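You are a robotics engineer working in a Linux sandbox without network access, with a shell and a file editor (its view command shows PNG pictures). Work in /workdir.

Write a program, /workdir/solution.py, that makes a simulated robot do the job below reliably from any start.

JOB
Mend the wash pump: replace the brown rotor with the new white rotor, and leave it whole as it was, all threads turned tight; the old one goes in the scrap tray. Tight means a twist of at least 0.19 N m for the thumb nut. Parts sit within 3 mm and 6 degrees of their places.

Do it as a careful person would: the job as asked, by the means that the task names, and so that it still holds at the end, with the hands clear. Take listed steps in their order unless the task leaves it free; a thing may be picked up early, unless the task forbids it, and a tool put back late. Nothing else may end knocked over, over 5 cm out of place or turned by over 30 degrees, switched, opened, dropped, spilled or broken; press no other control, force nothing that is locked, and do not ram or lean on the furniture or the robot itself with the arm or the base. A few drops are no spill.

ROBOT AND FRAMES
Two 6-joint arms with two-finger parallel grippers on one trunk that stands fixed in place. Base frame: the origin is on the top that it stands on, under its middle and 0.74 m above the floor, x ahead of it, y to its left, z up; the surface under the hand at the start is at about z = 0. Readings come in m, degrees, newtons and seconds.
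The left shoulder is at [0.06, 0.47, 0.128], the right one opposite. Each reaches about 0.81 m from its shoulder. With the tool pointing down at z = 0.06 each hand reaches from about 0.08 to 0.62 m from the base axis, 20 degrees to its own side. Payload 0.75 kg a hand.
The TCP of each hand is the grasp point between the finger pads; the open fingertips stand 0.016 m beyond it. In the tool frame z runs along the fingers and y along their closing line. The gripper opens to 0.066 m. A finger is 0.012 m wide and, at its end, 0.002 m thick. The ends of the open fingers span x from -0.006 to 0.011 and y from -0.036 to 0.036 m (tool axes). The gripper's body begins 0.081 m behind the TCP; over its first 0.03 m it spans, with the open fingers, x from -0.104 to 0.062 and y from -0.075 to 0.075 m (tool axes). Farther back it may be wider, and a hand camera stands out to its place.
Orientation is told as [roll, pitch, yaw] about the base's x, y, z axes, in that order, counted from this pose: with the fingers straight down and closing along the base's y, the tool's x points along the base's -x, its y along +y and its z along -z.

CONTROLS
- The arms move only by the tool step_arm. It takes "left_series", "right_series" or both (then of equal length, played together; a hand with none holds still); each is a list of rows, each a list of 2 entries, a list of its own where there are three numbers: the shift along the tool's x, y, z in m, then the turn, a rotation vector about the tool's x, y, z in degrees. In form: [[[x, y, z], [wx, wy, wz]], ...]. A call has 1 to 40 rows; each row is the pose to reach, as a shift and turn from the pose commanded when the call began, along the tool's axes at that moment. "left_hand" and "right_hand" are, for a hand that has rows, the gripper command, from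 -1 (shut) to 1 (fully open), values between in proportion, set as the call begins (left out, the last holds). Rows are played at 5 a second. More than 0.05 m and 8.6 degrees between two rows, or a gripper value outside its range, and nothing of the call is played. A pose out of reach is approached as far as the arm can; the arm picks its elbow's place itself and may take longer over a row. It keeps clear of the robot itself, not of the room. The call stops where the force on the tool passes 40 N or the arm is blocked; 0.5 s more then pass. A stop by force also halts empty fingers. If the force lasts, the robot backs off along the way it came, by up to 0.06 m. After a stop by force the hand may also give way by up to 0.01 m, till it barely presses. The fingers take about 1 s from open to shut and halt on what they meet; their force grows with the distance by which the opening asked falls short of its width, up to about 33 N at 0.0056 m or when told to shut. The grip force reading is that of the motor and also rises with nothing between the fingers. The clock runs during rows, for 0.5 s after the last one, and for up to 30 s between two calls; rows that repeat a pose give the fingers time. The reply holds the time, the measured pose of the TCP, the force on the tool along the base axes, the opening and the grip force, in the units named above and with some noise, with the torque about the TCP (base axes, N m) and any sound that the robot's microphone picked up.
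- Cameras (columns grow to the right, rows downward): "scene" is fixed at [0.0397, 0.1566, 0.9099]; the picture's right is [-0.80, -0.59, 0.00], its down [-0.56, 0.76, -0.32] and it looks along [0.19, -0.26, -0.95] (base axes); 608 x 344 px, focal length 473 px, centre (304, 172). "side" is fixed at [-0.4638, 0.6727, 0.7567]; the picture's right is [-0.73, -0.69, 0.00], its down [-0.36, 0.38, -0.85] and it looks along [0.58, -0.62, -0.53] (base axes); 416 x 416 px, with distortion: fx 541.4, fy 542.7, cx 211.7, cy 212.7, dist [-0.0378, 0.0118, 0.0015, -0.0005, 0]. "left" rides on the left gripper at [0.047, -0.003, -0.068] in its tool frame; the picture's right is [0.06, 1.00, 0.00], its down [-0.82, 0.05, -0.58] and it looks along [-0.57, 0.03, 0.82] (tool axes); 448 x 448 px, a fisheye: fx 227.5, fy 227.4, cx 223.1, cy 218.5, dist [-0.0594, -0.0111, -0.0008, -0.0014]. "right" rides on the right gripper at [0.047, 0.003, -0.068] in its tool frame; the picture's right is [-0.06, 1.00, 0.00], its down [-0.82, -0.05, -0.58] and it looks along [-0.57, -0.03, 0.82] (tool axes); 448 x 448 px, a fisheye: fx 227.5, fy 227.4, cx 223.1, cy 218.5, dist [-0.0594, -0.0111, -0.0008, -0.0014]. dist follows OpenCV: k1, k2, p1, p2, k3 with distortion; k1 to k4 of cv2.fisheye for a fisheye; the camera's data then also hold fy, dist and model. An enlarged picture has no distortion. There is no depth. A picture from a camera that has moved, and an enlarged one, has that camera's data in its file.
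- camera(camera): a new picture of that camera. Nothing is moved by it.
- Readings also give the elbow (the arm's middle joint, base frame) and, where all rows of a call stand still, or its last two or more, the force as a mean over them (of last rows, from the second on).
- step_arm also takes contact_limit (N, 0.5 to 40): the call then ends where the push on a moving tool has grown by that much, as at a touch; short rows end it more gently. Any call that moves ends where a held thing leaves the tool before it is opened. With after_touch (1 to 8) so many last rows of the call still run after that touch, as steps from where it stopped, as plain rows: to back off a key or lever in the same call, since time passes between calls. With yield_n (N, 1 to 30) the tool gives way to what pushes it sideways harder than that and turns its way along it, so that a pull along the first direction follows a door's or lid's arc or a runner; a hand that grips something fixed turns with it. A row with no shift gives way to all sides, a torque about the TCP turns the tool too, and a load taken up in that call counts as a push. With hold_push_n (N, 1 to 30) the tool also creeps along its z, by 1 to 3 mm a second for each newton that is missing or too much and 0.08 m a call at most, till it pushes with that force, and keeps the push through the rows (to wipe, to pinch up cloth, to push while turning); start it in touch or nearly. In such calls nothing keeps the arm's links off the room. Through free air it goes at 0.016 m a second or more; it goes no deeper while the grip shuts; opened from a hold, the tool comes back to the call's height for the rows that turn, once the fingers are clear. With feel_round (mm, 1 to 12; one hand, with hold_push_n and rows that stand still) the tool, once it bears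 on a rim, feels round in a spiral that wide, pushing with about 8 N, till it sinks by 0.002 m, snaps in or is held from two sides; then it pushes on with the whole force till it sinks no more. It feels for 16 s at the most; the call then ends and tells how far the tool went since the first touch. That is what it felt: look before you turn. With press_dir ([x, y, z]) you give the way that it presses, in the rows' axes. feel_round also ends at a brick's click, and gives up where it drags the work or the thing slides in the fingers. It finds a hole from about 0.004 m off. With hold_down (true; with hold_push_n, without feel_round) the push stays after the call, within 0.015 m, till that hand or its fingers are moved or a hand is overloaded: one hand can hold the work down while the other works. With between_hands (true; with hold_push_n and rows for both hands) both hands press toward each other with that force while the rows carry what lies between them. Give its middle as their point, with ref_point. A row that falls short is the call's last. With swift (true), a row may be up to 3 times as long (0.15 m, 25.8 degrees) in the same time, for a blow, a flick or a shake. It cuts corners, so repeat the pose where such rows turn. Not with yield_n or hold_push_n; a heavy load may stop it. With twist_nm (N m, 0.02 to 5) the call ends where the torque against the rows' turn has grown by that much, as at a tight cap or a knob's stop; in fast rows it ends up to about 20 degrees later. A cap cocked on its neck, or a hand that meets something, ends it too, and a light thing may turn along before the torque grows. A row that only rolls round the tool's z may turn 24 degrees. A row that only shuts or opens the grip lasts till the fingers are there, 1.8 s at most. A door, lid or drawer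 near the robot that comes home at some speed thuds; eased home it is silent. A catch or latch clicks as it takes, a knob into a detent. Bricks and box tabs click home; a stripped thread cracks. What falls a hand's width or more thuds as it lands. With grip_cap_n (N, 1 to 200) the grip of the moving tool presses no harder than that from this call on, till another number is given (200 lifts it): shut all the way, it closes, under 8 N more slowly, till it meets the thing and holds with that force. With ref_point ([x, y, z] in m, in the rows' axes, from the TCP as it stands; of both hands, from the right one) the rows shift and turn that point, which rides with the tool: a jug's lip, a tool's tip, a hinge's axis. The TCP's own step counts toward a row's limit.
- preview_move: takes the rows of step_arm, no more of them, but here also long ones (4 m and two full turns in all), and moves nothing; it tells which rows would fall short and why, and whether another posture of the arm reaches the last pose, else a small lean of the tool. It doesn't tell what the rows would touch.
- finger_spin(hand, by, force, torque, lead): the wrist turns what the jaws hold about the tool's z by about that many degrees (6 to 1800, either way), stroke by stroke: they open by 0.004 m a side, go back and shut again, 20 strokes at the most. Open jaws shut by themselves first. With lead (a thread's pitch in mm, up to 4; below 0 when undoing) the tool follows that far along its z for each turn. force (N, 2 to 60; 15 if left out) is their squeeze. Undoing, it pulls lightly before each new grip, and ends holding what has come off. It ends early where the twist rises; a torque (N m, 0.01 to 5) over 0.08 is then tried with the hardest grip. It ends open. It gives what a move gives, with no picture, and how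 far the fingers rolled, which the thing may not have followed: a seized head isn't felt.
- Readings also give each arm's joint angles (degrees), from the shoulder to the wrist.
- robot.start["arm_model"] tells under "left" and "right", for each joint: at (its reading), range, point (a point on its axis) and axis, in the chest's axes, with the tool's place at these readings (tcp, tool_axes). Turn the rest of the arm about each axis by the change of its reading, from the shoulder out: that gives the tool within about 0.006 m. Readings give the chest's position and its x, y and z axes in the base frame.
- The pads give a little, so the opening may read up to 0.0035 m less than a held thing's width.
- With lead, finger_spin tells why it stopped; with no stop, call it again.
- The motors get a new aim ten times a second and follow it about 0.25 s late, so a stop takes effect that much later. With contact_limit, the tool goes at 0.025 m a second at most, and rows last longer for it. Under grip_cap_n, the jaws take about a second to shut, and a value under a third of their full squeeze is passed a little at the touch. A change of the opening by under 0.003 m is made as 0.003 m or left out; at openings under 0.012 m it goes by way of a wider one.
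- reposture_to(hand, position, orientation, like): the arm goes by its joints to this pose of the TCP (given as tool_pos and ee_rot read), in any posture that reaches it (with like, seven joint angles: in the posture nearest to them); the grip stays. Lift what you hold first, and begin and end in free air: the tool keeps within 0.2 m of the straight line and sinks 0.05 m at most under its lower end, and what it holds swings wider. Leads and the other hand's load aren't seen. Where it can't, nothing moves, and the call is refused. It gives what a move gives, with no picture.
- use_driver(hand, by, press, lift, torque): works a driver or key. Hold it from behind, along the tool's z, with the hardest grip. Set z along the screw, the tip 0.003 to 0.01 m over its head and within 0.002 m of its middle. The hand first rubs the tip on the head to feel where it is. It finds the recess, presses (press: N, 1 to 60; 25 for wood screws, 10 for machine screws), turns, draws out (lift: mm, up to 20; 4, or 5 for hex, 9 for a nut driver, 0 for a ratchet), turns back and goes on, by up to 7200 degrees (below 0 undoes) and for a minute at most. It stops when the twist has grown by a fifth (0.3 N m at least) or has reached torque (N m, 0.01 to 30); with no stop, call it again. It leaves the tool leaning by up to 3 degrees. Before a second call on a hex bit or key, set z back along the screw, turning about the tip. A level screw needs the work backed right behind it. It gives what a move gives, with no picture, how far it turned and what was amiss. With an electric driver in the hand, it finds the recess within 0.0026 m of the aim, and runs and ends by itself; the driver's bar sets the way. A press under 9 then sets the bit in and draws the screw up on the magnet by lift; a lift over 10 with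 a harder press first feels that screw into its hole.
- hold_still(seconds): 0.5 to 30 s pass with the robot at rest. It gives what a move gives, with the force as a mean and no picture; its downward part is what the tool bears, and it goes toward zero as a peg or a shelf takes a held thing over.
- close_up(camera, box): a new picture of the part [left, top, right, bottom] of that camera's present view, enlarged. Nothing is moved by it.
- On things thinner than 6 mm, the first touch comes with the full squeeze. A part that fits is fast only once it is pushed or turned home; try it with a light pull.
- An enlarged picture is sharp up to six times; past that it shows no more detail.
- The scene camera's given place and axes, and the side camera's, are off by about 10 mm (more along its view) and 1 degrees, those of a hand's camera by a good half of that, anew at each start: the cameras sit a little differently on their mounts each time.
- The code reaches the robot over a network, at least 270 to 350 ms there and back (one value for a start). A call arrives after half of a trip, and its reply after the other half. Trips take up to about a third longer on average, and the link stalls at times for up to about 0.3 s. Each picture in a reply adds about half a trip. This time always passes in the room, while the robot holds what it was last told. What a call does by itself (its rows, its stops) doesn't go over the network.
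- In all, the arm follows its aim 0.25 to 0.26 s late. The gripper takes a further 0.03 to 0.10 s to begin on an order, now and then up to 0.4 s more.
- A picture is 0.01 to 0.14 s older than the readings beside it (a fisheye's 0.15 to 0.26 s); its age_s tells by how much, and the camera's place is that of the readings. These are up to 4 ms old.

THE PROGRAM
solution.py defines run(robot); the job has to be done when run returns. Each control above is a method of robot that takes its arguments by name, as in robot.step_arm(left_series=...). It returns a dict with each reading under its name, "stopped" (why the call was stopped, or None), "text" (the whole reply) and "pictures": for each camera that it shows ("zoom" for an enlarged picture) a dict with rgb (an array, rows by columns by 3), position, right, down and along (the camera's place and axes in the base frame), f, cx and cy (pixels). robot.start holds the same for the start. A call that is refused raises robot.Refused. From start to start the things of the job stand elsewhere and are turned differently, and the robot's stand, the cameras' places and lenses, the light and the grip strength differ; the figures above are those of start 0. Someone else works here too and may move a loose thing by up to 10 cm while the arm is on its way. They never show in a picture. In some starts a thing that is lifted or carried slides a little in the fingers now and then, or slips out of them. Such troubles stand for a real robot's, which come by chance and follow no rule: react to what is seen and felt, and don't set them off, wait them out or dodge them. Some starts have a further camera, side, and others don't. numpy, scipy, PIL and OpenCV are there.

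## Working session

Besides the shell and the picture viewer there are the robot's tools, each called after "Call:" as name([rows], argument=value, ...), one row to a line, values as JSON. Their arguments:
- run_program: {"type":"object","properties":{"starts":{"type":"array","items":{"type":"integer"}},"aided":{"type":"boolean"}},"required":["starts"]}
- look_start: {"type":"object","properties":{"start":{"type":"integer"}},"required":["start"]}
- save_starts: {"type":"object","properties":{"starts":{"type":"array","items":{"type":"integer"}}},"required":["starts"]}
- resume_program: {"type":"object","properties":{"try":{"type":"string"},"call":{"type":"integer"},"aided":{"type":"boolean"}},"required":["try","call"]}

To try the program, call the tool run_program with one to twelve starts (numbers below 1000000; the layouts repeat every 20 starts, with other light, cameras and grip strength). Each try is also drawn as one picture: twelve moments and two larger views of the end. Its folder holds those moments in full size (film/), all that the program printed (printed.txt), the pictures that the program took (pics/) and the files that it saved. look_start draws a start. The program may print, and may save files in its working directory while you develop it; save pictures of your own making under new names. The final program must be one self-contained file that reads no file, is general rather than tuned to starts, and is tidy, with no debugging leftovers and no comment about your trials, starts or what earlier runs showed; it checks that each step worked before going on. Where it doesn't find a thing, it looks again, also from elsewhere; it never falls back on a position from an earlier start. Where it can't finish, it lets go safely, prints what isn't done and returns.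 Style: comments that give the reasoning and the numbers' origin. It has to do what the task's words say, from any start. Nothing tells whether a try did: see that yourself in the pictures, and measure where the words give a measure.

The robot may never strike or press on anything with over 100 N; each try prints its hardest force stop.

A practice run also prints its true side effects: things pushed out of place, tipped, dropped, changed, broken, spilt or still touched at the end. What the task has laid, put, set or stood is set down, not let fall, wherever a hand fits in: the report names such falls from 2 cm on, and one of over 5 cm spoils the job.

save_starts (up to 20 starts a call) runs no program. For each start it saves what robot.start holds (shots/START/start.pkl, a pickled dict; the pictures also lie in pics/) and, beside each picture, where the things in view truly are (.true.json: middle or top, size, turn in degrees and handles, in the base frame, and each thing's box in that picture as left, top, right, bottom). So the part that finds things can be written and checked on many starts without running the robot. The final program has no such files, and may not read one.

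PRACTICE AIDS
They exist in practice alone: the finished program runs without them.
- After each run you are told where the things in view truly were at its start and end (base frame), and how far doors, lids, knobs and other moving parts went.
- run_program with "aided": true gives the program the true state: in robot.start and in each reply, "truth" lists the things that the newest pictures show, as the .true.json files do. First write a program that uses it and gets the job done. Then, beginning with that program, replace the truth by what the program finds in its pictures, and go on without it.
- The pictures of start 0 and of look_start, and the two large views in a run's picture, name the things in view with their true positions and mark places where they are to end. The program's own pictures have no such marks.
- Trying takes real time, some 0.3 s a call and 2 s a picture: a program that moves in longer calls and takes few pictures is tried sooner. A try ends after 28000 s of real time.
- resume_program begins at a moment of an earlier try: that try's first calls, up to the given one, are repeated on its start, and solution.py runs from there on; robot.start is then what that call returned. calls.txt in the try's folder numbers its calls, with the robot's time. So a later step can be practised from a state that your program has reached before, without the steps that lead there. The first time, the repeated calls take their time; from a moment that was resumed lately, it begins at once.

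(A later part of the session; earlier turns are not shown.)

View /workdir/pics/m.png

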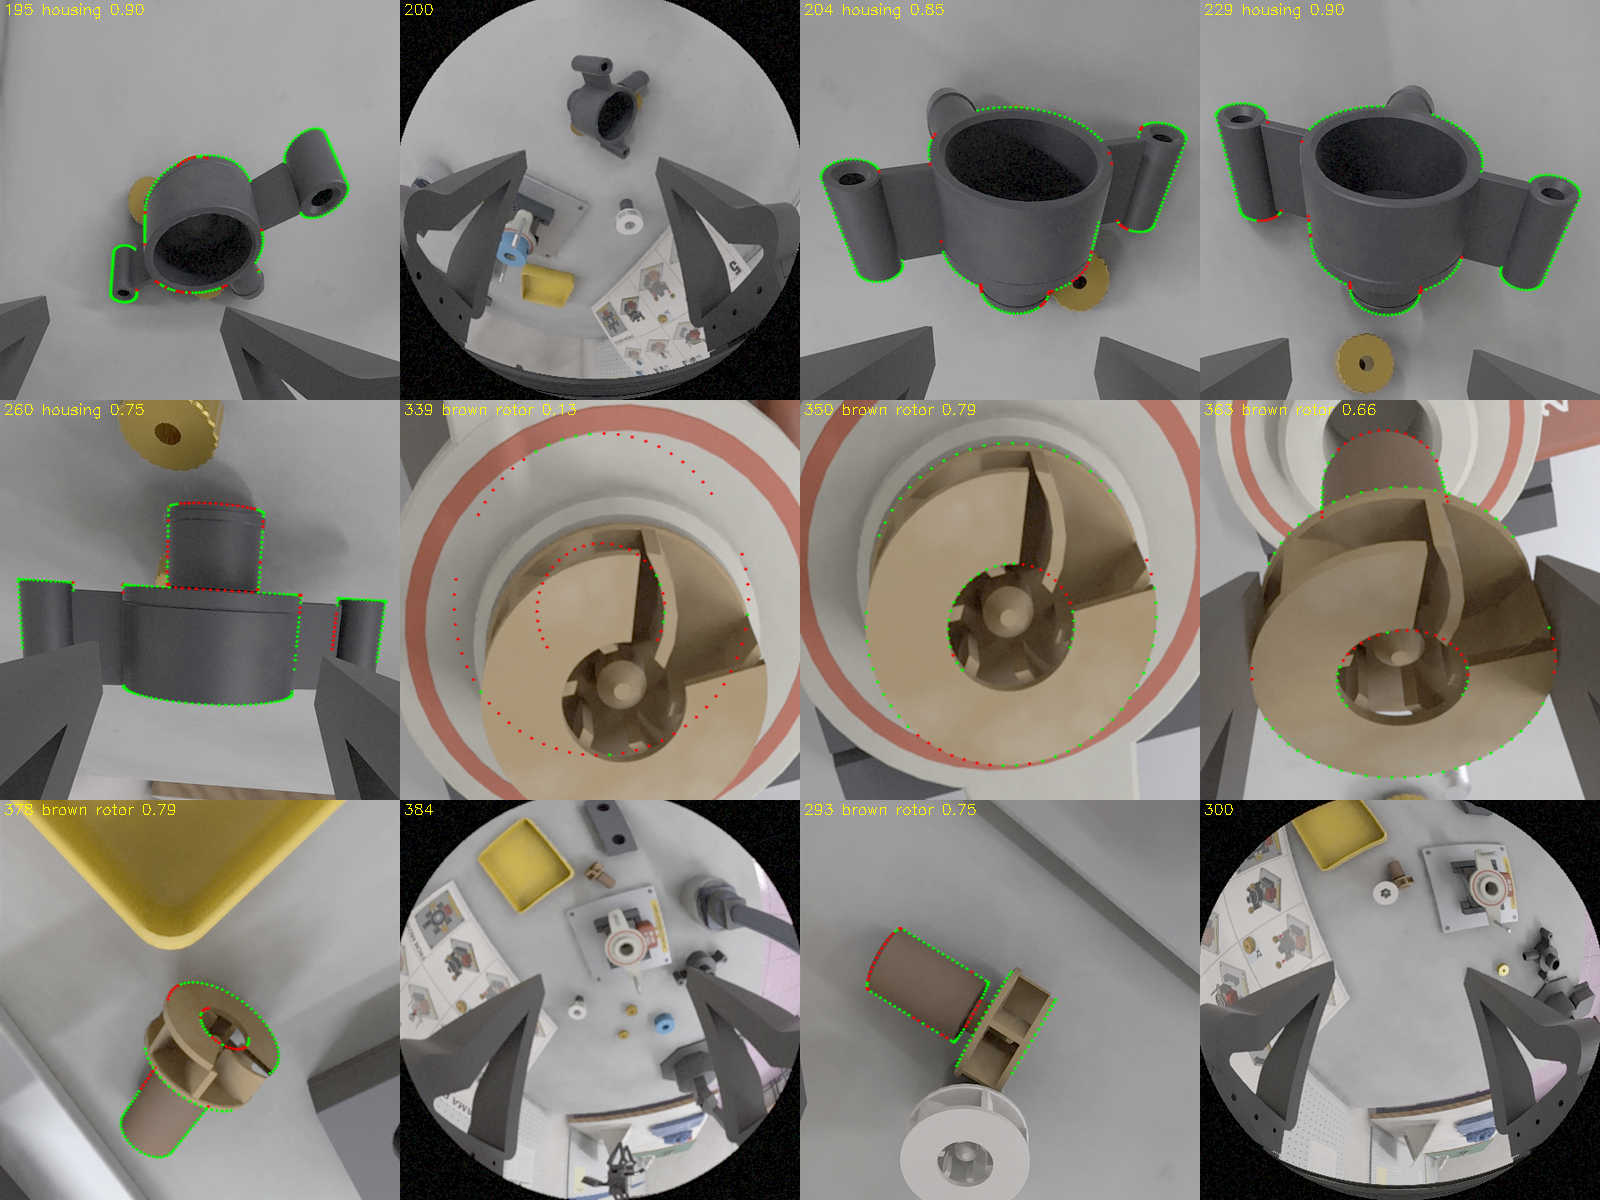

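```bash
cd /workdir && cat src/70_mend.py
```

```text
# ---------------------------------------------------------------------------
# The job.
# ---------------------------------------------------------------------------

STROKE = 300.0    # of the wrist's 340 degrees
PITCH = 1.0       # the studs are M6
NUT_DOWN = 90.0   # the height of a nut's foot on the housing
NUT_WAIST = 3.0   # on a stud the fingertips go this near a nut's foot: the pads are wider farther up
TIGHT = 0.3       # N m: the 0.19 asked for, and three times the noise of the reading


class Repair(Crew):

    def __init__(self, robot):
        super().__init__(robot)
        self.nuts = [Nut("first thumb nut"), Nut("second thumb nut")]
        self.housing, self.ring = Housing("housing"), Ring("diffuser ring")
        self.old_rotor, self.new_rotor = Rotor("brown rotor", "tan"), Rotor("white rotor", "white", "black")
        self.bench.things += self.nuts + [self.housing, self.ring, self.old_rotor, self.new_rotor]
        self.tray = None
        for nut, stud in zip(self.nuts, STUDS):
            nut.stud, nut.twist = stud, 0.0

    # --- finding parts ---

    def seat_of(self, part):
        return self.motor.pose @ pose((0, getattr(part, "stud", 0), part.seat))

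    def on_pump(self, part):
        return np.abs(carry(inverse(self.plate.pose), part.middle)[:2]).max() < 70 and part.middle[2] > 45

    def on_stud(self, part):
        return isinstance(part, Nut) and part.stands and length((part.middle - self.seat_of(part)[:3, 3])[:2]) < 3

    def owner(self, part, place):
        """The arm that has to hold a part to bring it where it belongs.

        The right arm alone reaches the tray. The left has the bare side of the bench, and
        it can point straight down over the pump up to 545 from its shoulder.
        """
        seat = self.seat_of(part)[:3, 3]
        if isinstance(part, Rotor):
            return self.right if part is self.old_rotor else self.nearer_arm(place)
        return self.left if length((seat - self.left.shoulder)[:2]) < 545 else self.nearer_arm(seat)

    def arm_for(self, part, place):
        """The part's owner, unless it has to stretch or to reach past the mast."""
        arm = self.owner(part, place)
        past_mast = distances(self.mast.pose[None, :3, 3], [(*arm.shoulder[:2], *place[:2], 80, -99, 99)])[0] < 0
        at_pump = length((place - self.plate.pose[:3, 3])[:2]) < 60
        return arm if at_pump or not (past_mast or length((place - arm.shoulder)[:2]) > 560) else self.nearer_arm(place)

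    def recheck(self, arm, part):
        if self.on_pump(part):
            self.see_pump(arm)
        tilt = 1 if part.stands else 4
        return self.sight(arm, part, [4, 4, 3, tilt, tilt, 4], depths=(0, -5, 5))

    def spots(self, picture, part):
        """Where a part's colour shows, except on its twin, the mast and the leaflet."""
        tall, eye = (self.mast, self.leaflet), picture.pose[:3, 3]
        spots = spots_like(picture, part, self.bench.tops(tall))
        for twin in self.bench.known([part]):
            if type(twin) is type(part):
                spots = spots[np.linalg.norm((spots - twin.middle)[:, :2], axis=1) > 1.3 * part.radius]
        behind = eye + (spots - eye) * (eye[2] - 1) / (eye[2] - spots[:, 2:])   # where their rays meet the bench
        return spots[~self.bench.hides(behind, eye, [thing for thing in self.bench.things if thing not in tall], 0)]

    def judge(self, arm, picture, part, guesses):
        """Fit guesses and give each a worth: edges that match, less those that do not, weighed by the colour inside."""
        colours, fits = part.colours(picture), []
        for guess in guesses:
            on_end = abs(guess[2, 2]) > 0.999
            fit = self.fit(arm, picture, part, guess, [6, 6, 4] + ([1, 1, 10] if on_end else [8, 8, 8]), 30)
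            inside, seen = picture.read(colours, carry(fit.pose, part.skin(-3)))
            fit.colour = (inside * seen).sum() / max(1, seen.sum())
            fit.worth = fit.count * (2 - 1 / max(fit.share * fit.colour ** 0.5, 0.01)) * (1.15 if on_end else 1)
            fits.append(fit)
        return fits

    def identify(self, arm, part, place, guesses=None):
        """Whether the part lies near a place, as seen from two sides; if so its pose is noted."""
        self.look_at(arm, place, 160)
        if guesses:
            self.see_pump(arm)
        else:
            spots = self.spots(arm.picture(), part)
            misses = np.linalg.norm((spots - place)[:, :2], axis=1)
            if not (misses < 45).any():
                return False
            place = spots[np.argmin(misses)]
        picture = arm.picture(box_about(place, part.span + 22))
        guesses = guesses or likely_poses(picture, part, place, np.unique([0, place[2] - part.heart]))
        firsts = sorted([fit for fit in self.judge(arm, picture, part, guesses) if fit.share > 0.4 and fit.colour > 0.25],
                        key=lambda fit: -fit.worth)
        firsts = [firsts[k] for k in part.distinct([fit.pose for fit in firsts], 4)]
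        if not firsts:
            return False
        place = carry(firsts[0].pose, part.heart * UP)
        self.look_at(arm, place, 160, 75, 80)
        seconds = self.judge(arm, arm.picture(box_about(place, part.span + 22)), part, [fit.pose for fit in firsts])
        note("identify", part.name, place, *[f"| t{tilt_of(a.pose):.0f} y{yaw_of(a.pose):.0f} z{a.pose[2, 3]:.0f} {a.share:.2f}/{b.share:.2f} c{a.colour:.2f}/{b.colour:.2f} {a.worth + b.worth:.0f}" for a, b in zip(firsts, seconds)])
        first, second = max(zip(firsts, seconds), key=lambda pair: pair[0].worth + pair[1].worth)
        if first.share + second.share < 1.1:
            return False
        part.pose = second.pose
        return True

    def search(self, part):
        """Look for a part: back in its seat, round where it was lost, then all over the bench."""
        pictures, tried = self.wide_pictures(), []
        if part.lost_at is not None:
            arm, seat = self.use(self.arm_for(part, part.lost_at)), self.seat_of(part)
            if length((part.lost_at - seat[:3, 3])[:2]) < 40 and self.identify(
                    arm, part, carry(seat, part.heart * UP), [raised(seat, up) for up in np.arange(0, part.entry + 5, 8)]):
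                return
            self.overlook(arm, part.lost_at)
        for picture in pictures:
            spots = [spot for spot in self.spots(picture, part) if all(length((spot - old)[:2]) > 20 for old in tried)]
            for spot in [spot for spot in spots if 170 < length(self.arm_for(part, spot).shoulder - spot) < 680][:3]:
                tried.append(spot)
                if self.identify(self.use(self.arm_for(part, spot)), part, spot):
                    return
        raise Trouble(f"the {part.name} is nowhere to be seen")

    def find(self, part):
        """Bring an arm over a part and measure where it is now. Gives that arm."""
        for _ in range(3):
            if part.pose is None:
                self.search(part)
            arm = self.use(self.arm_for(part, part.middle))
            self.look_at(arm, part.top)
            if self.recheck(arm, part):
                if not self.on_pump(part):
                    self.survey(arm)
                return arm
            part.lose()
        raise Trouble(f"the {part.name} cannot be made out")

    # --- picking up and setting down ---

    def opening(self, part):
        return min(66.0, 2 * part.radius + 11)

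    def clearance(self, tool, part):
        """How far a hand has to rise for its fingertips to be well over a part."""
        return part.top[2] - carry(tool, (0, 0, TIP))[2] + 16

    def poses_for(self, arm, goal, hold, exact=False, wound=0.0):
        """The tool's poses that bring a part to a goal; unless exact, at any spin of the part."""
        if exact:
            return [goal @ hold]
        natural = arm.outward(goal[:3, 3]) + wound - arm.wound(goal @ hold)
        return [goal @ upright((0, 0, 0), natural + spin) @ hold for spin in SPINS]

    def plan_hold(self, arm, part, goal):
        """How to take a part that stands, so that the hand has room both where it is and where it has to go."""
        best, most = None, -ROOM
        width, lift = self.opening(part), part.entry + 35
        natural = arm.outward(part.middle) - yaw_of(part.pose)
        spins = [0, 180, 30, -30, 150, -150, 90, -90] if part is self.housing else [natural + spin for spin in SPINS]
        for lean in LEANS:
            for spin in spins:
                hold = part.hold(lean, spin)
                room = self.choose(arm, [part.level @ hold], width, [part], lift)[1]
                if goal is not None and room > most:
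                    room = min(room, self.choose(arm, self.poses_for(arm, goal, hold, part.symmetry), width, [part], lift)[1])
                if room > most + 0.5:
                    best, most = part.level @ hold, room
                if most >= ROOM:
                    return best
        if best is None and goal is None:
            raise Trouble(f"there is no room to take the {part.name}")
        return self.plan_hold(arm, part, None) if best is None else best

    def plan_righting(self, arm, part):
        """How to take a fallen part: slanting toward its top, so that slanting the other way stands it up.

        That turns it by a right angle at most, so a part on its head is first laid on its side.
        """
        def tools():
            for lean in sorted(range(-180, 181, 4), key=lambda lean: (max(abs(lean), 36), abs(abs(lean) - tilt_of(part.pose) / 2))):
                for spin in SPINS:
                    tool = part.pose @ part.hold(lean, level + spin + 180 * (lean > 0))
                    short = max(0.0, 2.5 - lowest_tip(tool, width))
                    if tilt_of(tool) > 180 - SLANT and short < 6 and arm.reaches(tool @ pose((0, 0, -90))):
                        yield raised(tool, short)

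        level = np.degrees(np.arctan2(part.pose[2, 1], part.pose[2, 0]))   # at this spin the fingers close along a level line
        width = self.opening(part)
        tool, room = self.choose(arm, tools(), width, lift=60, enough=2)
        if room < -ROOM:
            raise Trouble(f"there is no room to take the fallen {part.name}")
        return tool

    def straddle(self, arm, part, tool):
        """Bring the open fingers round a part, with a last look on the way in case it has been moved."""
        back = UP if part.stands else tool[:3, 2] / tool[2, 2]   # a fallen part may overhang the place where it is taken
        over = shifted(tool, self.clearance(tool, part) * back)
        arm.fingers(self.opening(part))
        self.travel(arm, over)
        arm.settle(over, 2.5, 4)
        before = part.middle
        if not self.recheck(arm, part):
            raise Trouble(f"the {part.name} is no longer where it was")
        tool = shifted(tool, part.middle - before)
        arm.glide(tool)
        arm.settle(tool)

    def grasp(self, arm, part):
        arm.fingers(0)
        if abs(arm.width - 2 * part.radius + 0.8) > 2.5:
            raise Trouble(f"the fingers have not closed on the {part.name}")
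        arm.held, part.grip = part, inverse(arm.tool) @ part.pose

    def lift(self, arm, part):
        """Draw a part straight up till it is free of its guides, and see how it sits in the fingers."""
        start = arm.tool
        for height in (12, part.entry + 22) if self.on_pump(part) else (25,):
            arm.glide(raised(start, height))
            if arm.tool[2, 3] < start[2, 3] + height - 9:
                arm.glide(start)
                self.release(arm, part)
                raise Trouble(f"the {part.name} does not come free")
        self.feel(arm)

    def feel(self, arm):
        """Measure how the held part sits in the fingers, where it may have slid or swung."""
        part = arm.held
        if not (self.sight(arm, part, [2, 2, 4, 3, 3, 2], 40, (0, 6, 12)) or self.sight(arm, part, [4, 4, 6, 12, 12, 6], 70, (0, 8, 16))):
            return False
        part.grip = inverse(arm.tool) @ part.pose
        return True

    def release(self, arm, part):
        arm.held = None
        arm.fingers(self.opening(part))
        arm.glide(raised(arm.tool, self.clearance(arm.tool, part) + 2), 30)

    def set_down(self, arm, tool):
        """Lower the held part to where the tool's pose puts it on a flat top, and let go."""
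        def bottom(tool):
            return carry(tool @ part.grip, part.skin())[:, 2].min()

        part = arm.held
        goal, floor = tool @ part.grip, bottom(tool)
        self.travel(arm, raised(tool, 35))
        self.feel(arm)
        if tilt_of(tool @ part.grip) > tilt_of(goal) + 8:
            raise Trouble(f"the {part.name} has swung in the fingers")
        tool = raised(tool, floor - bottom(tool))
        arm.move(raised(tool, 14), speed=60)
        arm.settle(raised(tool, 10), 3, 2.5)
        arm.glide(raised(tool, -4), 12)
        if bottom(arm.tool) > floor + 7:
            raise Trouble(f"something is in the way under the {part.name}")
        self.release(arm, part)
        if tilt_of(goal) > 5:   # it has toppled one way or the other
            part.lose()

    def parking(self, arm):
        """The middle of where an arm puts parts down: between the pump and its shoulder."""
        pump = self.plate.pose[:3, 3]
        return pump + 170 * unit((arm.shoulder + (150, 0, 0) - pump) * (1, 1, 0))

    def park(self, arm):
        """Put the held part on bare bench where its owner can take it, upright if the grip allows."""
        part, width, front = arm.held, self.opening(arm.held), np.array([280.0, 0, 0])   # both arms reach there
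        places = self.bench.free_places(part, self.parking(arm) if arm is self.owner(part, part.middle) else front)
        places = [place for place in places if 200 < length(place - arm.shoulder) < 640 and place[0] > 60
                  and self.arm_for(part, place) is self.owner(part, place)]
        for slant in (SLANT - 2, SLANT - 8, 25, 10):
            hold = part.landing(slant) @ inverse(part.grip)
            for place in places[:120:1 if part.lean < 10 else 3]:
                tools = self.poses_for(arm, upright(place), hold)
                if part.stands:   # unturned, it can be put back just as it was taken
                    tools = [upright(place, yaw_of(part.pose)) @ hold] + ([] if part.symmetry and slant > 30 else tools)
                enough = np.clip(lowest_tip(tools[0], width) - 0.5, 0, ROOM)
                tool, room = self.choose(arm, tools, width, lift=60, enough=enough)
                if room >= enough:
                    return self.set_down(arm, tool)
        raise Trouble(f"there is no free place for the {part.name}")

    def seat(self, arm, wound=0.0):
        """Lower the held part into the pump, with the wrist wound as asked where the part's spin is free.

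        Tells whether that can be done as the part is held.
        """
        part = arm.held
        options = self.poses_for(arm, self.seat_of(part), inverse(part.grip), part.symmetry, wound)
        tool, room = self.choose(arm, options, self.opening(part), lift=part.entry + 35)
        if room < -ROOM:
            return False
        spin = yaw_of(inverse(self.seat_of(part)) @ tool @ part.grip)
        self.travel(arm, raised(tool, part.entry + 32))
        for attempt in range(5):
            arm.settle(raised(tool, part.entry + 32), 3, 4)
            if not self.feel(arm):
                return False
            self.see_pump(arm)
            goal = self.seat_of(part) @ upright((0, 0, 0), spin)
            tool = goal @ inverse(part.grip)
            if self.room(arm, tool, self.opening(part), loaded=False) < -ROOM:
                return False
            arm.glide(raised(tool, part.entry + 5))
            arm.settle(raised(tool, part.entry + 3), 0.35, 1.5, part.grip[:3, 3])
            for height, allowed in ((part.entry - 8.5, 4.0), (-2.5, 4.5))[:1 if part.entry < 10 else 2]:
                arm.glide(raised(tool, height), 10)
                arm.shake_to(raised(tool, height))
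                self.feel(arm)
                note("down", part.name, gap(part.pose, goal))
                if part.pose[2, 3] > goal[2, 3] + height + allowed:
                    break
            else:
                return True
            arm.glide(raised(tool, part.entry + 32))
        print(f"the {part.name} does not go in; taking it anew")
        return False

    def see_tray(self):
        for picture in self.wide_pictures():
            self.tray = find_tray(picture)
            if self.tray is not None:
                return True
        raise Trouble("the scrap tray is nowhere to be seen")

    def scrap(self, arm):
        """Stand the held part in the middle of the tray. Tells whether that can be done as it is held."""
        self.see_tray()
        self.use(arm)
        tool, room = self.choose(arm, self.poses_for(arm, upright(self.tray), inverse(arm.held.grip)), lift=60)
        if room > -ROOM:
            self.set_down(arm, tool)
        return room > -ROOM

    # --- the nuts ---

    def at_nut(self, nut, yaw):
        return pointing_down(nut.pose[:3, 3] + (NUT_WAIST + TIP) * UP, yaw)

    def straddle_nut(self, arm, nut, way):
        """Bring the open fingers round a nut on its stud, ready for a stroke: way is 1 to undo, -1 to do up."""
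        self.straddle(arm, nut, self.at_nut(nut, arm.outward(nut.middle) - way * STROKE / 2))

    def stroke(self, arm, nut, way, pace, **options):
        """Turn the nut as far as the wrist goes and look how high it is. Tells whether a twist ended the stroke."""
        by = arm.outward(nut.middle) + way * STROKE / 2 - arm.wound(arm.tool)
        by = way * np.clip(way * by, 1, 36 * pace)
        stopped = arm.roll(by, pace, 0, PITCH * by / 360, **options)
        if abs(arm.width - 2 * nut.radius + 0.8) > 2.5 or not self.sight(arm, nut, [1, 1, 2, 0.3, 0.3, 1], 0):
            raise Trouble(f"the fingers have lost the {nut.name}")
        if way < 0 and not stopped:
            arm.drag.append(arm.reading("torque")[2])
        note("stroke", way, pace, bool(stopped), nut.pose[2, 3], carry(inverse(arm.tool), nut.middle), arm.reading("torque")[2])
        return stopped

    def swing_back(self, arm, nut, way):
        """Let go and turn back for the next stroke; the joints' friction lets the hand creep, so centre it anew."""
        yaw = arm.outward(nut.middle) - way * STROKE / 2
        arm.roll(yaw - arm.wound(arm.tool), 23, self.opening(nut))
        miss = gap(self.at_nut(nut, yaw), arm.tool)
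        if length(miss[:2]) > 1.5 or abs(miss[2]) > 2.5:
            arm.settle(self.at_nut(nut, yaw), 1.0, 2.2)

    def unscrew(self, arm, nut):
        """Turn a nut up till it is off its thread, with a stroke to spare, and keep hold of it."""
        self.straddle_nut(arm, nut, 1)
        spare = 0
        for count in range(14):
            self.stroke(arm, nut, 1, 10 if count == 0 or nut.pose[2, 3] < NUT_DOWN + 0.8 else 23)   # slowly while it may be stiff
            spare += nut.pose[2, 3] > nut.seat - 0.8
            if spare > 2:
                return self.grasp(arm, nut)
            self.swing_back(arm, nut, 1)
        raise Trouble(f"the {nut.name} does not come undone")

    def tighten(self, arm, nut):
        """The last few degrees. Tells whether the twist, less the wrist's friction, has reached TIGHT.

        A nut that stands fast rolls out of the fingers unless it lies in the middle of the pads.
        """
        arm.fingers(self.opening(nut))
        yaw = max(arm.wound(arm.tool), arm.outward(nut.middle) - STROKE / 2 + 90)
        arm.settle(self.at_nut(nut, yaw) @ pose((-PAD_MIDDLE, 0, 0)))
        arm.fingers(0)
        if arm.roll(-45, 3, twist_nm=0.7 * TIGHT):
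            for _ in range(8):
                arm.roll(-3, 1.5)   # the twist grows by 0.012 N m a degree
                nut.twist = arm.reading("torque")[2] - np.median(arm.drag or [0.1])
                note("twist", nut.twist, arm.wound(arm.tool) - yaw, arm.width, carry(inverse(arm.tool), nut.middle))
                if nut.twist >= TIGHT:
                    return True
        return False

    def screw_down(self, arm, nut):
        """Turn a nut down its stud, slowly near the end, where a late stop would tear the fingers off it."""
        arm.held = None
        for _ in range(18):
            low = nut.pose[2, 3] < NUT_DOWN + 1.8
            if self.stroke(arm, nut, -1, 8 if low else 23, twist_nm=0.07 if low else 0.15) and low and self.tighten(arm, nut):
                return self.release(arm, nut)
            self.swing_back(arm, nut, -1)
        raise Trouble(f"the {nut.name} does not come tight")

    # --- the steps ---

    def back_off(self, arm):
        """After trouble: give up a part that is gone, and get the hand up into free air."""
        if arm.held and arm.width < 2 * arm.held.radius - 8:
            arm.held.lose()
            arm.held = None
        if not arm.held:
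            arm.fingers(min(66, max(arm.width + 11, 36)))
        if arm.tool[2, 3] < 170:
            arm.glide(raised(arm.tool, 40), 30)

    def persist(self, attempt, troubled=False):
        """Repeat an attempt till it tells that its aim is reached, or till one trouble keeps coming back."""
        troubles = []
        for _ in range(15):
            try:
                if troubled and self.working:
                    self.back_off(self.working)
                troubled = False
                if attempt():
                    return
            except Trouble as trouble:
                troubled = True
                troubles.append(str(trouble))
                if troubles.count(str(trouble)) > 2:
                    raise
                print(f"{trouble}; trying again")
        raise Trouble("fifteen attempts have failed")

    def take(self, arm, part, goal):
        if self.on_stud(part):
            self.unscrew(arm, part)
        else:
            self.straddle(arm, part, self.plan_hold(arm, part, goal) if part.stands else self.plan_righting(arm, part))
            self.grasp(arm, part)
        self.lift(arm, part)

    def move_part(self, part, done, put=None, goal=None):
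        """One attempt to bring a part somewhere. Tells whether it was there already.

        A part that is held askew or by the wrong arm is put down on the bench, to be taken anew.
        """
        if not self.working.held:
            arm = self.find(part)
            if done(part):
                return True
            self.take(self.use(arm), part, goal)
        arm = self.working
        if not (put and arm is self.owner(part, part.middle) and part.lean < 40 and put(arm)):
            self.park(arm)
        return False

    def take_off(self, part):
        return self.move_part(part, lambda part: part.stands and part.pose[2, 3] < 5)

    def in_tray(self, part):
        if self.on_pump(part):
            return False
        self.overlook(self.working, part.middle)
        self.see_tray()
        return length((part.middle - self.tray)[:2]) < 55   # half the tray's width

    def throw_away(self, part):
        return self.move_part(part, self.in_tray, self.scrap, upright(self.tray))

    def seated(self, part):
        off = six_of(inverse(self.seat_of(part)) @ part.pose)
        note("check", part.name, off)
        return length(off[:2]) < 2 and off[2] < 2.5 and tilt_of(part.pose) < 3

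    def put_in(self, part):
        def put(arm):
            if self.seat(arm):
                self.release(arm, part)
            return not arm.held

        return self.move_part(part, self.seated, put, self.seat_of(part))

    def screw_on(self, nut):
        def put(arm):
            if nut.lean > 6 or not self.seat(arm, STROKE / 2):   # the wrist has to turn about the stud
                return False
            self.screw_down(arm, nut)
            return True

        if self.move_part(nut, self.on_stud, put, self.seat_of(nut)):
            self.straddle_nut(self.working, nut, -1)
            self.screw_down(self.working, nut)
        return nut.twist >= TIGHT

    def check_tight(self, nut):
        """The second nut draws the housing down further, which can slacken the first."""
        arm = self.find(nut)
        self.straddle(arm, nut, self.at_nut(nut, arm.outward(nut.middle)) @ pose((-PAD_MIDDLE, 0, 0)))
        tight = self.tighten(arm, nut)
        self.release(arm, nut)
        return tight

    def prepare(self):
        self.set_up()
        for part in (self.housing, self.ring, self.old_rotor):
            part.pose = self.seat_of(part)
        for nut in self.nuts:
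            nut.pose = raised(self.seat_of(nut), NUT_DOWN - nut.seat)
        return True

    def find_room(self):
        arm = self.use(self.left)
        self.look_at(arm, self.parking(arm), 330, 0)
        self.see_plate(arm)
        return self.survey(arm)

    def leave(self):
        """Put down what may still be held, and take the hand away."""
        arm = self.working
        if arm and arm.held:
            self.park(arm)
        if arm:
            self.travel(arm, self.rest_pose(arm))
        return True

    def steps(self):
        """The job in the leaflet's order: what is to be done, and an attempt at it."""
        return ([("find the pump", self.prepare), ("find the white rotor", partial(self.find, self.new_rotor)),
                 ("find the scrap tray", self.see_tray), ("find bare bench for the parts", self.find_room)]
                + [(f"take off the {part.name}", partial(self.take_off, part)) for part in self.nuts + [self.housing, self.ring]]
                + [("put the brown rotor in the scrap tray", partial(self.throw_away, self.old_rotor))]
                + [(f"put in the {part.name}", partial(self.put_in, part)) for part in (self.new_rotor, self.ring, self.housing)]
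                + [(f"screw on the {nut.name}", partial(self.screw_on, nut)) for nut in self.nuts]
                + [(f"check that the {nut.name} is tight", partial(self.check_tight, nut)) for nut in self.nuts[:1]]
                + [("take the hands away", self.leave)])


def run(robot):
    repair = Repair(robot)
    steps = repair.steps()
    try:
        while steps:
            repair.persist(steps[0][1])
            steps.pop(0)
    except Trouble as trouble:
        print(f"Stopped, since {trouble}. Not done: {', '.join(name for name, _ in steps)}.")
        with suppress(Trouble):
            repair.persist(repair.leave, troubled=True)
    else:
        print("The pump is mended; twist on the nuts: " + " and ".join(f"{nut.twist:.2f} N m" for nut in repair.nuts))
```

```bash
cd /workdir && cat src/10_geometry.py src/20_picture.py
```

```text
from contextlib import suppress
from functools import partial

import cv2
import numpy as np
from scipy.spatial.transform import Rotation

# ---------------------------------------------------------------------------
# Frames. Lengths are in mm and angles in degrees; a pose is a 4 x 4 matrix.
# ---------------------------------------------------------------------------

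UP = np.array([0.0, 0.0, 1.0])
FINGERS_DOWN = np.diag([-1.0, 1.0, -1.0])   # the tool's axes at roll = pitch = yaw = 0


def turn(vector):
    return cv2.Rodrigues(np.radians(np.array(vector, float)))[0]


def turn_vector(matrix):
    return Rotation.from_matrix(matrix[:3, :3]).as_rotvec(degrees=True)


def pose(place=(0, 0, 0), axes=np.eye(3)):
    matrix = np.eye(4)
    matrix[:3, :3], matrix[:3, 3] = axes, place
    return matrix


def inverse(matrix):
    return pose(-matrix[:3, :3].T @ matrix[:3, 3], matrix[:3, :3].T)


def carry(matrix, points):
    return np.asarray(points, float) @ matrix[:3, :3].T + matrix[:3, 3]


def nudge(six):
    """The pose for a shift and a rotation vector."""
    return pose(six[:3], turn(six[3:]))


def six_of(matrix):
    return np.r_[matrix[:3, 3], turn_vector(matrix)]


def gap(target, actual):
    """The shift and the turn, in the outer frame's axes, that lead from one pose to another."""
    return np.r_[target[:3, 3] - actual[:3, 3], turn_vector(target[:3, :3] @ actual[:3, :3].T)]


def bridged(matrix, six):
    return pose(matrix[:3, 3] + six[:3], turn(six[3:]) @ matrix[:3, :3])


def pointing_down(place, yaw=0.0):
    return pose(place, turn([0, 0, yaw]) @ FINGERS_DOWN)


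def shifted(matrix, by):
    return pose(matrix[:3, 3] + by, matrix[:3, :3])


def upright(place, yaw=0.0):
    return pose(place, turn([0, 0, yaw]))


def yaw_of(matrix):
    """The yaw of a part or of a tool that points down; both have y level."""
    return np.degrees(np.arctan2(-matrix[0, 1], matrix[1, 1]))


def tilt_of(matrix):
    """How far a part's axis is from upright; 180 less the slant of a tool."""
    return np.degrees(np.arccos(np.clip(matrix[2, 2], -1, 1)))


def unit(vectors):
    vectors = np.asarray(vectors, float)
    return vectors / (np.linalg.norm(vectors, axis=-1, keepdims=True) + 1e-12)


def length(vector):
    return float(np.linalg.norm(vector))


def swing(start, end):
    """The shortest rotation that takes one direction to another."""
    axis = np.cross(start, end)
    return turn(unit(axis) * np.degrees(np.arctan2(length(axis), np.dot(start, end))))


# ---------------------------------------------------------------------------
# Pictures, and fitting a known outline to their edges.
# ---------------------------------------------------------------------------

TIP = 15.0   # how far the fingertips stand beyond the TCP

# Each edge is sought in the mix of red, green and blue that shows it best.
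LIGHT, YELLOW, RED, BLUE = range(4)
MIXES = np.array([[1 / 3, 1 / 3, 1 / 3], [0.5, 0.5, -1], [1, -1, 0], [-1, 0, 1]], np.float32)


def bench_grey(rgb):
    """The colour of the grey bench, which fills much of any wide picture."""
    pixels = rgb[::3, ::3].reshape(-1, 3).astype(float)
    top = pixels.max(1)
    grey = pixels[(top > 60) & (top - pixels.min(1) < 0.2 * top)]
    return np.median(grey, axis=0) if len(grey) > 50 else np.full(3, 120.0)


class Picture:
    """A picture in units of the bench's grey, with its lens."""

    def __init__(self, data, grey):
        self.rgb = (data["rgb"] / grey).astype(np.float32)
        self.mixes = self.rgb @ MIXES.T
        self.size = np.array(self.rgb.shape[1::-1])
        self.told = pose(1000 * np.asarray(data["position"]),
                         turn(turn_vector(np.stack([data[k] for k in ("right", "down", "along")], 1))))
        self.focal = np.array([data["f"], data.get("fy", data["f"])])
        self.centre = np.array([data["cx"], data["cy"]]) - 0.5   # pixel centres lie at halves
        self.fisheye = data["dist"] if data.get("model") == "fisheye" else None
        self.pose = self.told   # where the camera truly was, as far as that is known
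        self.hand = None        # for a hand's camera: its pose in the tool's frame, and the opening

    def bend(self, angle):
        k = self.fisheye
        return angle * (1 + k[0] * angle ** 2 + k[1] * angle ** 4 + k[2] * angle ** 6 + k[3] * angle ** 8)

    def pixels(self, points):
        """Where points in the camera's frame appear."""
        points = np.asarray(points, float)
        if self.fisheye is None:
            flat = points[..., :2] / np.maximum(points[..., 2:], 1e-3)
        else:
            out = np.linalg.norm(points[..., :2], axis=-1, keepdims=True) + 1e-9
            angle = np.arctan2(out, points[..., 2:])
            flat = points[..., :2] / out * np.where(angle < 1.3, self.bend(angle), 9.0)   # the formula folds back far out
        return flat * self.focal + self.centre

    def rays(self, pixels):
        """The directions, in the camera's frame, that pixels look along."""
        flat = (np.asarray(pixels, float) - self.centre) / self.focal
        if self.fisheye is None:
            return unit(np.concatenate([flat, np.ones_like(flat[..., :1])], -1))
        angles = np.linspace(0, 1.3, 200)
        angle = np.interp(np.linalg.norm(flat, axis=-1, keepdims=True), self.bend(angles), angles)
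        return np.concatenate([unit(flat) * np.sin(angle), np.cos(angle)], -1)

    def inside(self, pixels, border=2):
        within = ((pixels >= border) & (pixels <= self.size - 1 - border)).all(-1)
        if self.fisheye is not None:   # its picture is round, and the rim's edge is no edge of a thing
            within &= np.linalg.norm(pixels - self.centre, axis=-1) < self.size[0] / 2 - border
        return within

    def sample(self, image, pixels):
        grid = pixels.reshape(len(pixels), -1, 2).astype(np.float32)
        values = cv2.remap(image, grid[..., 0], grid[..., 1], cv2.INTER_LINEAR, borderMode=cv2.BORDER_REPLICATE)
        return values.reshape(pixels.shape[:-1] + image.shape[2:])

    def read(self, image, points):
        """An image's values at points of the room, and which of these are in view."""
        points = carry(inverse(self.pose), points)
        pixels = self.pixels(points)
        return self.sample(image, pixels), self.inside(pixels) & self.clear(points)

    def clear(self, rays):
        """Which rays pass well over the fingertips or between them."""
        if self.hand is None:
            return np.ones(rays.shape[:-1], bool)
        mount, width = self.hand
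        rays = rays @ mount[:3, :3].T
        x, y, _ = np.moveaxis(mount[:3, 3] + rays * (TIP - mount[2, 3]) / np.maximum(rays[..., 2:], 1e-3), -1, 0)
        return (rays[..., 2] > 0) & ((x > 12) | (np.abs(y) < width / 2 - 5))

    def tint(self, name):
        """1 where the picture has a colour, else 0. Hues are taken relative to brightness."""
        light, _, red, blue = np.moveaxis(cv2.GaussianBlur(self.mixes, (0, 0), 0.6), -1, 0)
        warm, red = -blue / (light + 0.03), red / (light + 0.03)
        if name == "white":
            return self.bright(light, np.abs(warm) < 0.3)
        return {"yellow": (warm > 0.7) & (red < 0.6 * warm),    # brass, the label and the tray: warm 1.2
                "red": (red > 0.45) & (red > 0.6 * warm),       # the motor's coil: red 0.8
                "tan": (warm > 0.3) & (warm < 0.9) & (red < 0.6 * warm),
                "blue": warm < -0.35,
                "black": (light < 0.45) & (np.abs(warm) < 0.4),
                "grey": (light > 0.5) & (light < 1.3) & (np.abs(warm) < 0.2) & (np.abs(red) < 0.12)
                }[name].astype(np.float32)

    def bright(self, light, hueless):
        """The new rotor's white is 1.5 times the bench around it, which is unevenly lit.

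        Dark things do not count as bench. The gaps between the impeller's vanes are filled.
        """
        window = 2 * int(np.clip(55 * self.focal[0] / self.pose[2, 3], 10, 127)) + 1   # some 110 mm of the bench
        lit = np.float32(light > 0.5)
        mean = cv2.blur(light * lit, (window, window)) / (cv2.blur(lit, (window, window)) + 1e-3)
        bench = cv2.medianBlur(np.clip(100 * np.where(lit, light, mean), 0, 255).astype(np.uint8), window) / 100
        gaps = cv2.getStructuringElement(cv2.MORPH_ELLIPSE, (window // 8 | 1,) * 2)
        return cv2.morphologyEx(np.float32(hueless & (light > np.maximum(1.1, 1.22 * bench))), cv2.MORPH_CLOSE, gaps)


# An outline is an array with a row for each edge point: its place, the edge's
# direction, the direction to the side where the mix is higher, the mix, the
# least step that counts as an edge, and 1 if either side may be the higher.

def edge_rows(points, along, higher, mix, step, either=False):
    rows = np.zeros((len(points), 12))
    rows[:, :3], rows[:, 3:6], rows[:, 6:9], rows[:, 9:] = points, along, higher, (mix, step, either)
    return rows


def line(start, end, higher, mix=LIGHT, step=0.1, either=False, spacing=2.0):
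    start, end = np.array(start, float), np.array(end, float)
    count = max(2, int(length(end - start) / spacing))
    points = start + np.outer((np.arange(count) + 0.5) / count, end - start)
    return edge_rows(points, unit(end - start), higher, mix, step, either)


def circle(centre, radius, inner, mix=LIGHT, step=0.1, count=60, toward=None, span=90):
    """A level circle. inner is +1 where its inside is higher, -1 where lower, 0 if not known.

    With toward, only the arc within span degrees of that direction is given.
    """
    angles = np.arange(count) * 2 * np.pi / count
    out = np.stack([np.cos(angles), np.sin(angles), 0 * angles], 1)
    if toward is not None:
        out = out[out[:, :2] @ unit(toward[:2]) >= np.cos(np.radians(span))]
    return edge_rows(centre + radius * out, np.cross(UP, out), -out * (inner or 1), mix, step, inner == 0)


def flanks(start, end, radius, eye, inner, mix=LIGHT, step=0.1):
    """The two sides of a rod as the eye sees them."""
    start, end = np.array(start, float), np.array(end, float)
    axis = unit(end - start)
    to_eye = eye - start - axis * (axis @ (eye - start))
    rows = [np.zeros((0, 12))]
    for side in (-1, 1) if length(to_eye) > 1.3 * radius else ():
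        out = turn(axis * side * np.degrees(np.arccos(radius / length(to_eye)))) @ unit(to_eye)
        rows.append(line(start + radius * out, end + radius * out, -out * (inner or 1), mix, step, inner == 0, 1.5))
    return np.vstack(rows)


def drum(radius, low, high, eye, inner, mix=LIGHT, step=0.1, y=0.0):
    """The silhouette of an upright cylinder: the far rim of a face that shows, else its near rim."""
    to_eye = eye - (0, y, 0)
    wall = np.degrees(np.arccos(min(1.0, radius / (length(to_eye[:2]) + 1e-6))))
    rows = [flanks((0, y, low), (0, y, high), radius, eye, inner, mix, step)]
    for z, shows in ((low, eye[2] < low), (high, eye[2] > high)):
        rows.append(circle((0, y, z), radius, inner, mix, step, int(20 + 2.5 * radius),
                           -to_eye if shows else to_eye, 180 - wall if shows else wall))
    return np.vstack(rows)


def hidden(points, eye, solids, beyond=False):
    """Which points lie behind solids, or with beyond, in front of them.

    Solids are upright slabs with round ends: (x0, y0, x1, y1, radius, low, high).
    """
    covered = np.zeros(len(points), bool)
    ray = points - eye if beyond else eye - points
    rise = np.where(np.abs(ray[:, 2]) < 1e-6, 1e-6, ray[:, 2])
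    for x0, y0, x1, y1, radius, low, high in solids:
        ends = np.clip((np.array([[low], [high]]) - points[:, 2]) / rise, 0, 1)
        shares = np.linspace(ends[0], ends[1], 16)
        flat = points[:, :2] + shares[..., None] * ray[:, :2] - (x0, y0)
        spine = np.array([x1 - x0, y1 - y0], float)
        flat = flat - np.clip(flat @ spine / (spine @ spine + 1e-9), 0, 1)[..., None] * spine
        covered |= (np.linalg.norm(flat, axis=-1).min(0) < radius) & (np.abs(ends[1] - ends[0]) > 1e-4)
    return covered


def distances(points, solids):
    """How far points lie outside solids."""
    least = np.full(len(points), np.inf)
    for x0, y0, x1, y1, radius, low, high in solids:
        flat, spine = points[:, :2] - (x0, y0), np.array([x1 - x0, y1 - y0], float)
        flat = flat - np.clip(flat @ spine / (spine @ spine + 1e-9), 0, 1)[:, None] * spine
        outside = np.stack([np.linalg.norm(flat, axis=1) - radius, np.maximum(low - points[:, 2], points[:, 2] - high)])
        least = np.minimum(least, np.linalg.norm(np.maximum(outside, 0), axis=0) + np.minimum(outside.max(0), 0))
    return least


def in_picture(picture, rows, view):
    """Pixels of an outline under the pose view, and the normals toward the higher side."""
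    points = carry(view, rows[:, :3])
    pixels = picture.pixels(points)
    along = unit(picture.pixels(points + 0.1 * rows[:, 3:6] @ view[:3, :3].T) - pixels)
    higher = picture.pixels(points + 0.1 * rows[:, 6:9] @ view[:3, :3].T) - pixels
    normals = along[:, ::-1] * (1, -1)
    return pixels, normals * np.sign((normals * higher).sum(1))[:, None]


def best_shift(picture, rows, view, reach):
    """The shift in the picture, within reach pixels, that lays most of an outline on edges."""
    pixels, normals = in_picture(picture, rows, view)
    smooth = cv2.GaussianBlur(picture.mixes, (0, 0), 1.5)
    slopes = [cv2.Sobel(smooth, cv2.CV_32F, *order, ksize=3, scale=0.5) for order in ((1, 0), (0, 1))]
    steps = np.arange(-reach, reach + 1, 2 if reach > 12 else 1)
    shifts = np.stack(np.meshgrid(steps, steps), -1).reshape(-1, 2)
    votes = np.zeros(len(shifts))
    for pixel, normal, (mix, step, either) in zip(pixels, normals, rows[:, 9:]):
        at = np.rint(pixel + shifts).astype(int)
        seen = picture.inside(at)
        x, y = at[seen].T
        rise = normal[0] * slopes[0][y, x, int(mix)] + normal[1] * slopes[1][y, x, int(mix)]
        beside = np.abs(normal[1] * slopes[0][y, x, int(mix)] - normal[0] * slopes[1][y, x, int(mix)])
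        votes[seen] += np.clip(((np.abs(rise) if either else rise) - 1.5 * beside) / (2 * step), 0, 1)
    votes *= 1 - 0.1 * (shifts ** 2).sum(1) / reach ** 2   # of two like places, the nearer
    return shifts[np.argmax(votes)]


def nearest_edges(picture, rows, pixels, normals, spread):
    """How far along each normal the edge lies, and whether there is one."""
    offsets = np.arange(-2.5 * spread - 2, 2.5 * spread + 2.01, 0.5)
    along = normals[:, ::-1] * (1, -1)
    grid = pixels[:, None] + offsets[:, None] * normals[:, None]
    values = sum(picture.sample(picture.mixes, grid + k * along[:, None]) for k in (-1, 0, 1)) / 3
    values = np.take_along_axis(values, rows[:, 9].astype(int)[:, None, None], 2)[..., 0]
    rises = (values[:, 6:] + values[:, 5:-1] - values[:, 1:-5] - values[:, :-6]) / 2
    rises = np.where(rows[:, 11:] > 0, np.abs(rises), rises) / rows[:, 10:11]
    before, here, after = rises[:, :-2], rises[:, 1:-1], rises[:, 2:]
    offsets = offsets[4:-4]
    worth = np.where((here >= before) & (here > after) & (here > 1), np.sqrt(np.abs(here)), 0)
    best = np.argmax(worth * np.exp(-0.5 * (offsets / spread) ** 2), 1)
    pick = np.arange(len(rows)), best
    vertex = 0.5 * (before[pick] - after[pick]) / np.minimum(before[pick] - 2 * here[pick] + after[pick], -1e-6)
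    return offsets[best] + 0.5 * np.clip(vertex, -1, 1), worth[pick] > 0


class Fit:
    """The pose of a known outline in the camera's frame.

    outline(view) gives the edge points that can be seen under that pose. slack
    tells how far off the guess may be (shift and turn in the part's own axes,
    one standard deviation). The guess is first moved bodily by up to reach
    pixels, then drawn to ever nearer edges by robust least squares. The true
    edges may stray from the outline by rough millimetres, as a knurl does.
    """

    def __init__(self, picture, outline, guess, slack, reach, rough):
        self.view, self.share, self.count = guess, 0.0, 0
        stray = max(1.0, rough * picture.focal[0] / length(guess[:3, 3]))
        self.doubt = np.array(slack, float)
        prior = np.diag(1 / np.maximum(self.doubt, 1e-4) ** 2)
        state = np.zeros(6)
        for spread in ([None, 8] if reach else []) + [max(spread, 1.5 * stray - 0.5) for spread in (6, 4, 3, 2, 1.5, 1, 1)]:
            rows = outline(self.view)
            pixels, normals = in_picture(picture, rows, self.view)
            seen = picture.inside(pixels, 3)
            if seen.sum() < 8:
                self.share = 0.0
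                return
            rows, pixels, normals = rows[seen], pixels[seen], normals[seen]
            if spread is None:
                gaps, found = normals @ best_shift(picture, rows, self.view, reach), np.ones(len(rows), bool)
            else:
                gaps, found = nearest_edges(picture, rows, pixels, normals, spread)
            targets = pixels + gaps[:, None] * normals

            def misses(six):
                return ((picture.pixels(carry(guess @ nudge(six), rows[:, :3])) - targets) * normals).sum(1)

            for _ in range(4):
                miss = misses(state)
                slope = np.stack([(misses(state + 1e-3 * e) - miss) / 1e-3 for e in np.eye(6)], 1)
                # Neighbouring points share their errors, so each counts as good to about a pixel.
                weight = found / (1 + (miss / (0.5 * (spread or 99))) ** 2) / (spread or 3) ** 2
                normal = slope.T @ (weight[:, None] * slope) + prior
                state = state - np.linalg.solve(normal, slope.T @ (weight * miss) + prior @ state)
            self.view = guess @ nudge(state)
            self.rows, self.targets, self.miss = rows, targets, misses(state)
            self.matched = found & (np.abs(self.miss) < 1.2 * stray)
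            self.count, self.share = int(self.matched.sum()), float(self.matched.mean())
            self.covariance = np.linalg.inv(normal)
            self.doubt = np.sqrt(np.diag(self.covariance))


def best_fit(picture, outline, guess, slack, reach=0, depths=(0,), rough=0.1):
    """A fit that is sought farther afield, and from nearer and farther guesses, while too few edges match."""
    best = Fit(picture, outline, guess, slack, 0, rough)
    for depth in depths:
        if best.share < 0.8 and (reach or depth):
            fit = Fit(picture, outline, shifted(guess, depth * unit(guess[:3, 3])), slack, reach, rough)
            best = fit if fit.share > best.share else best
    return best
```

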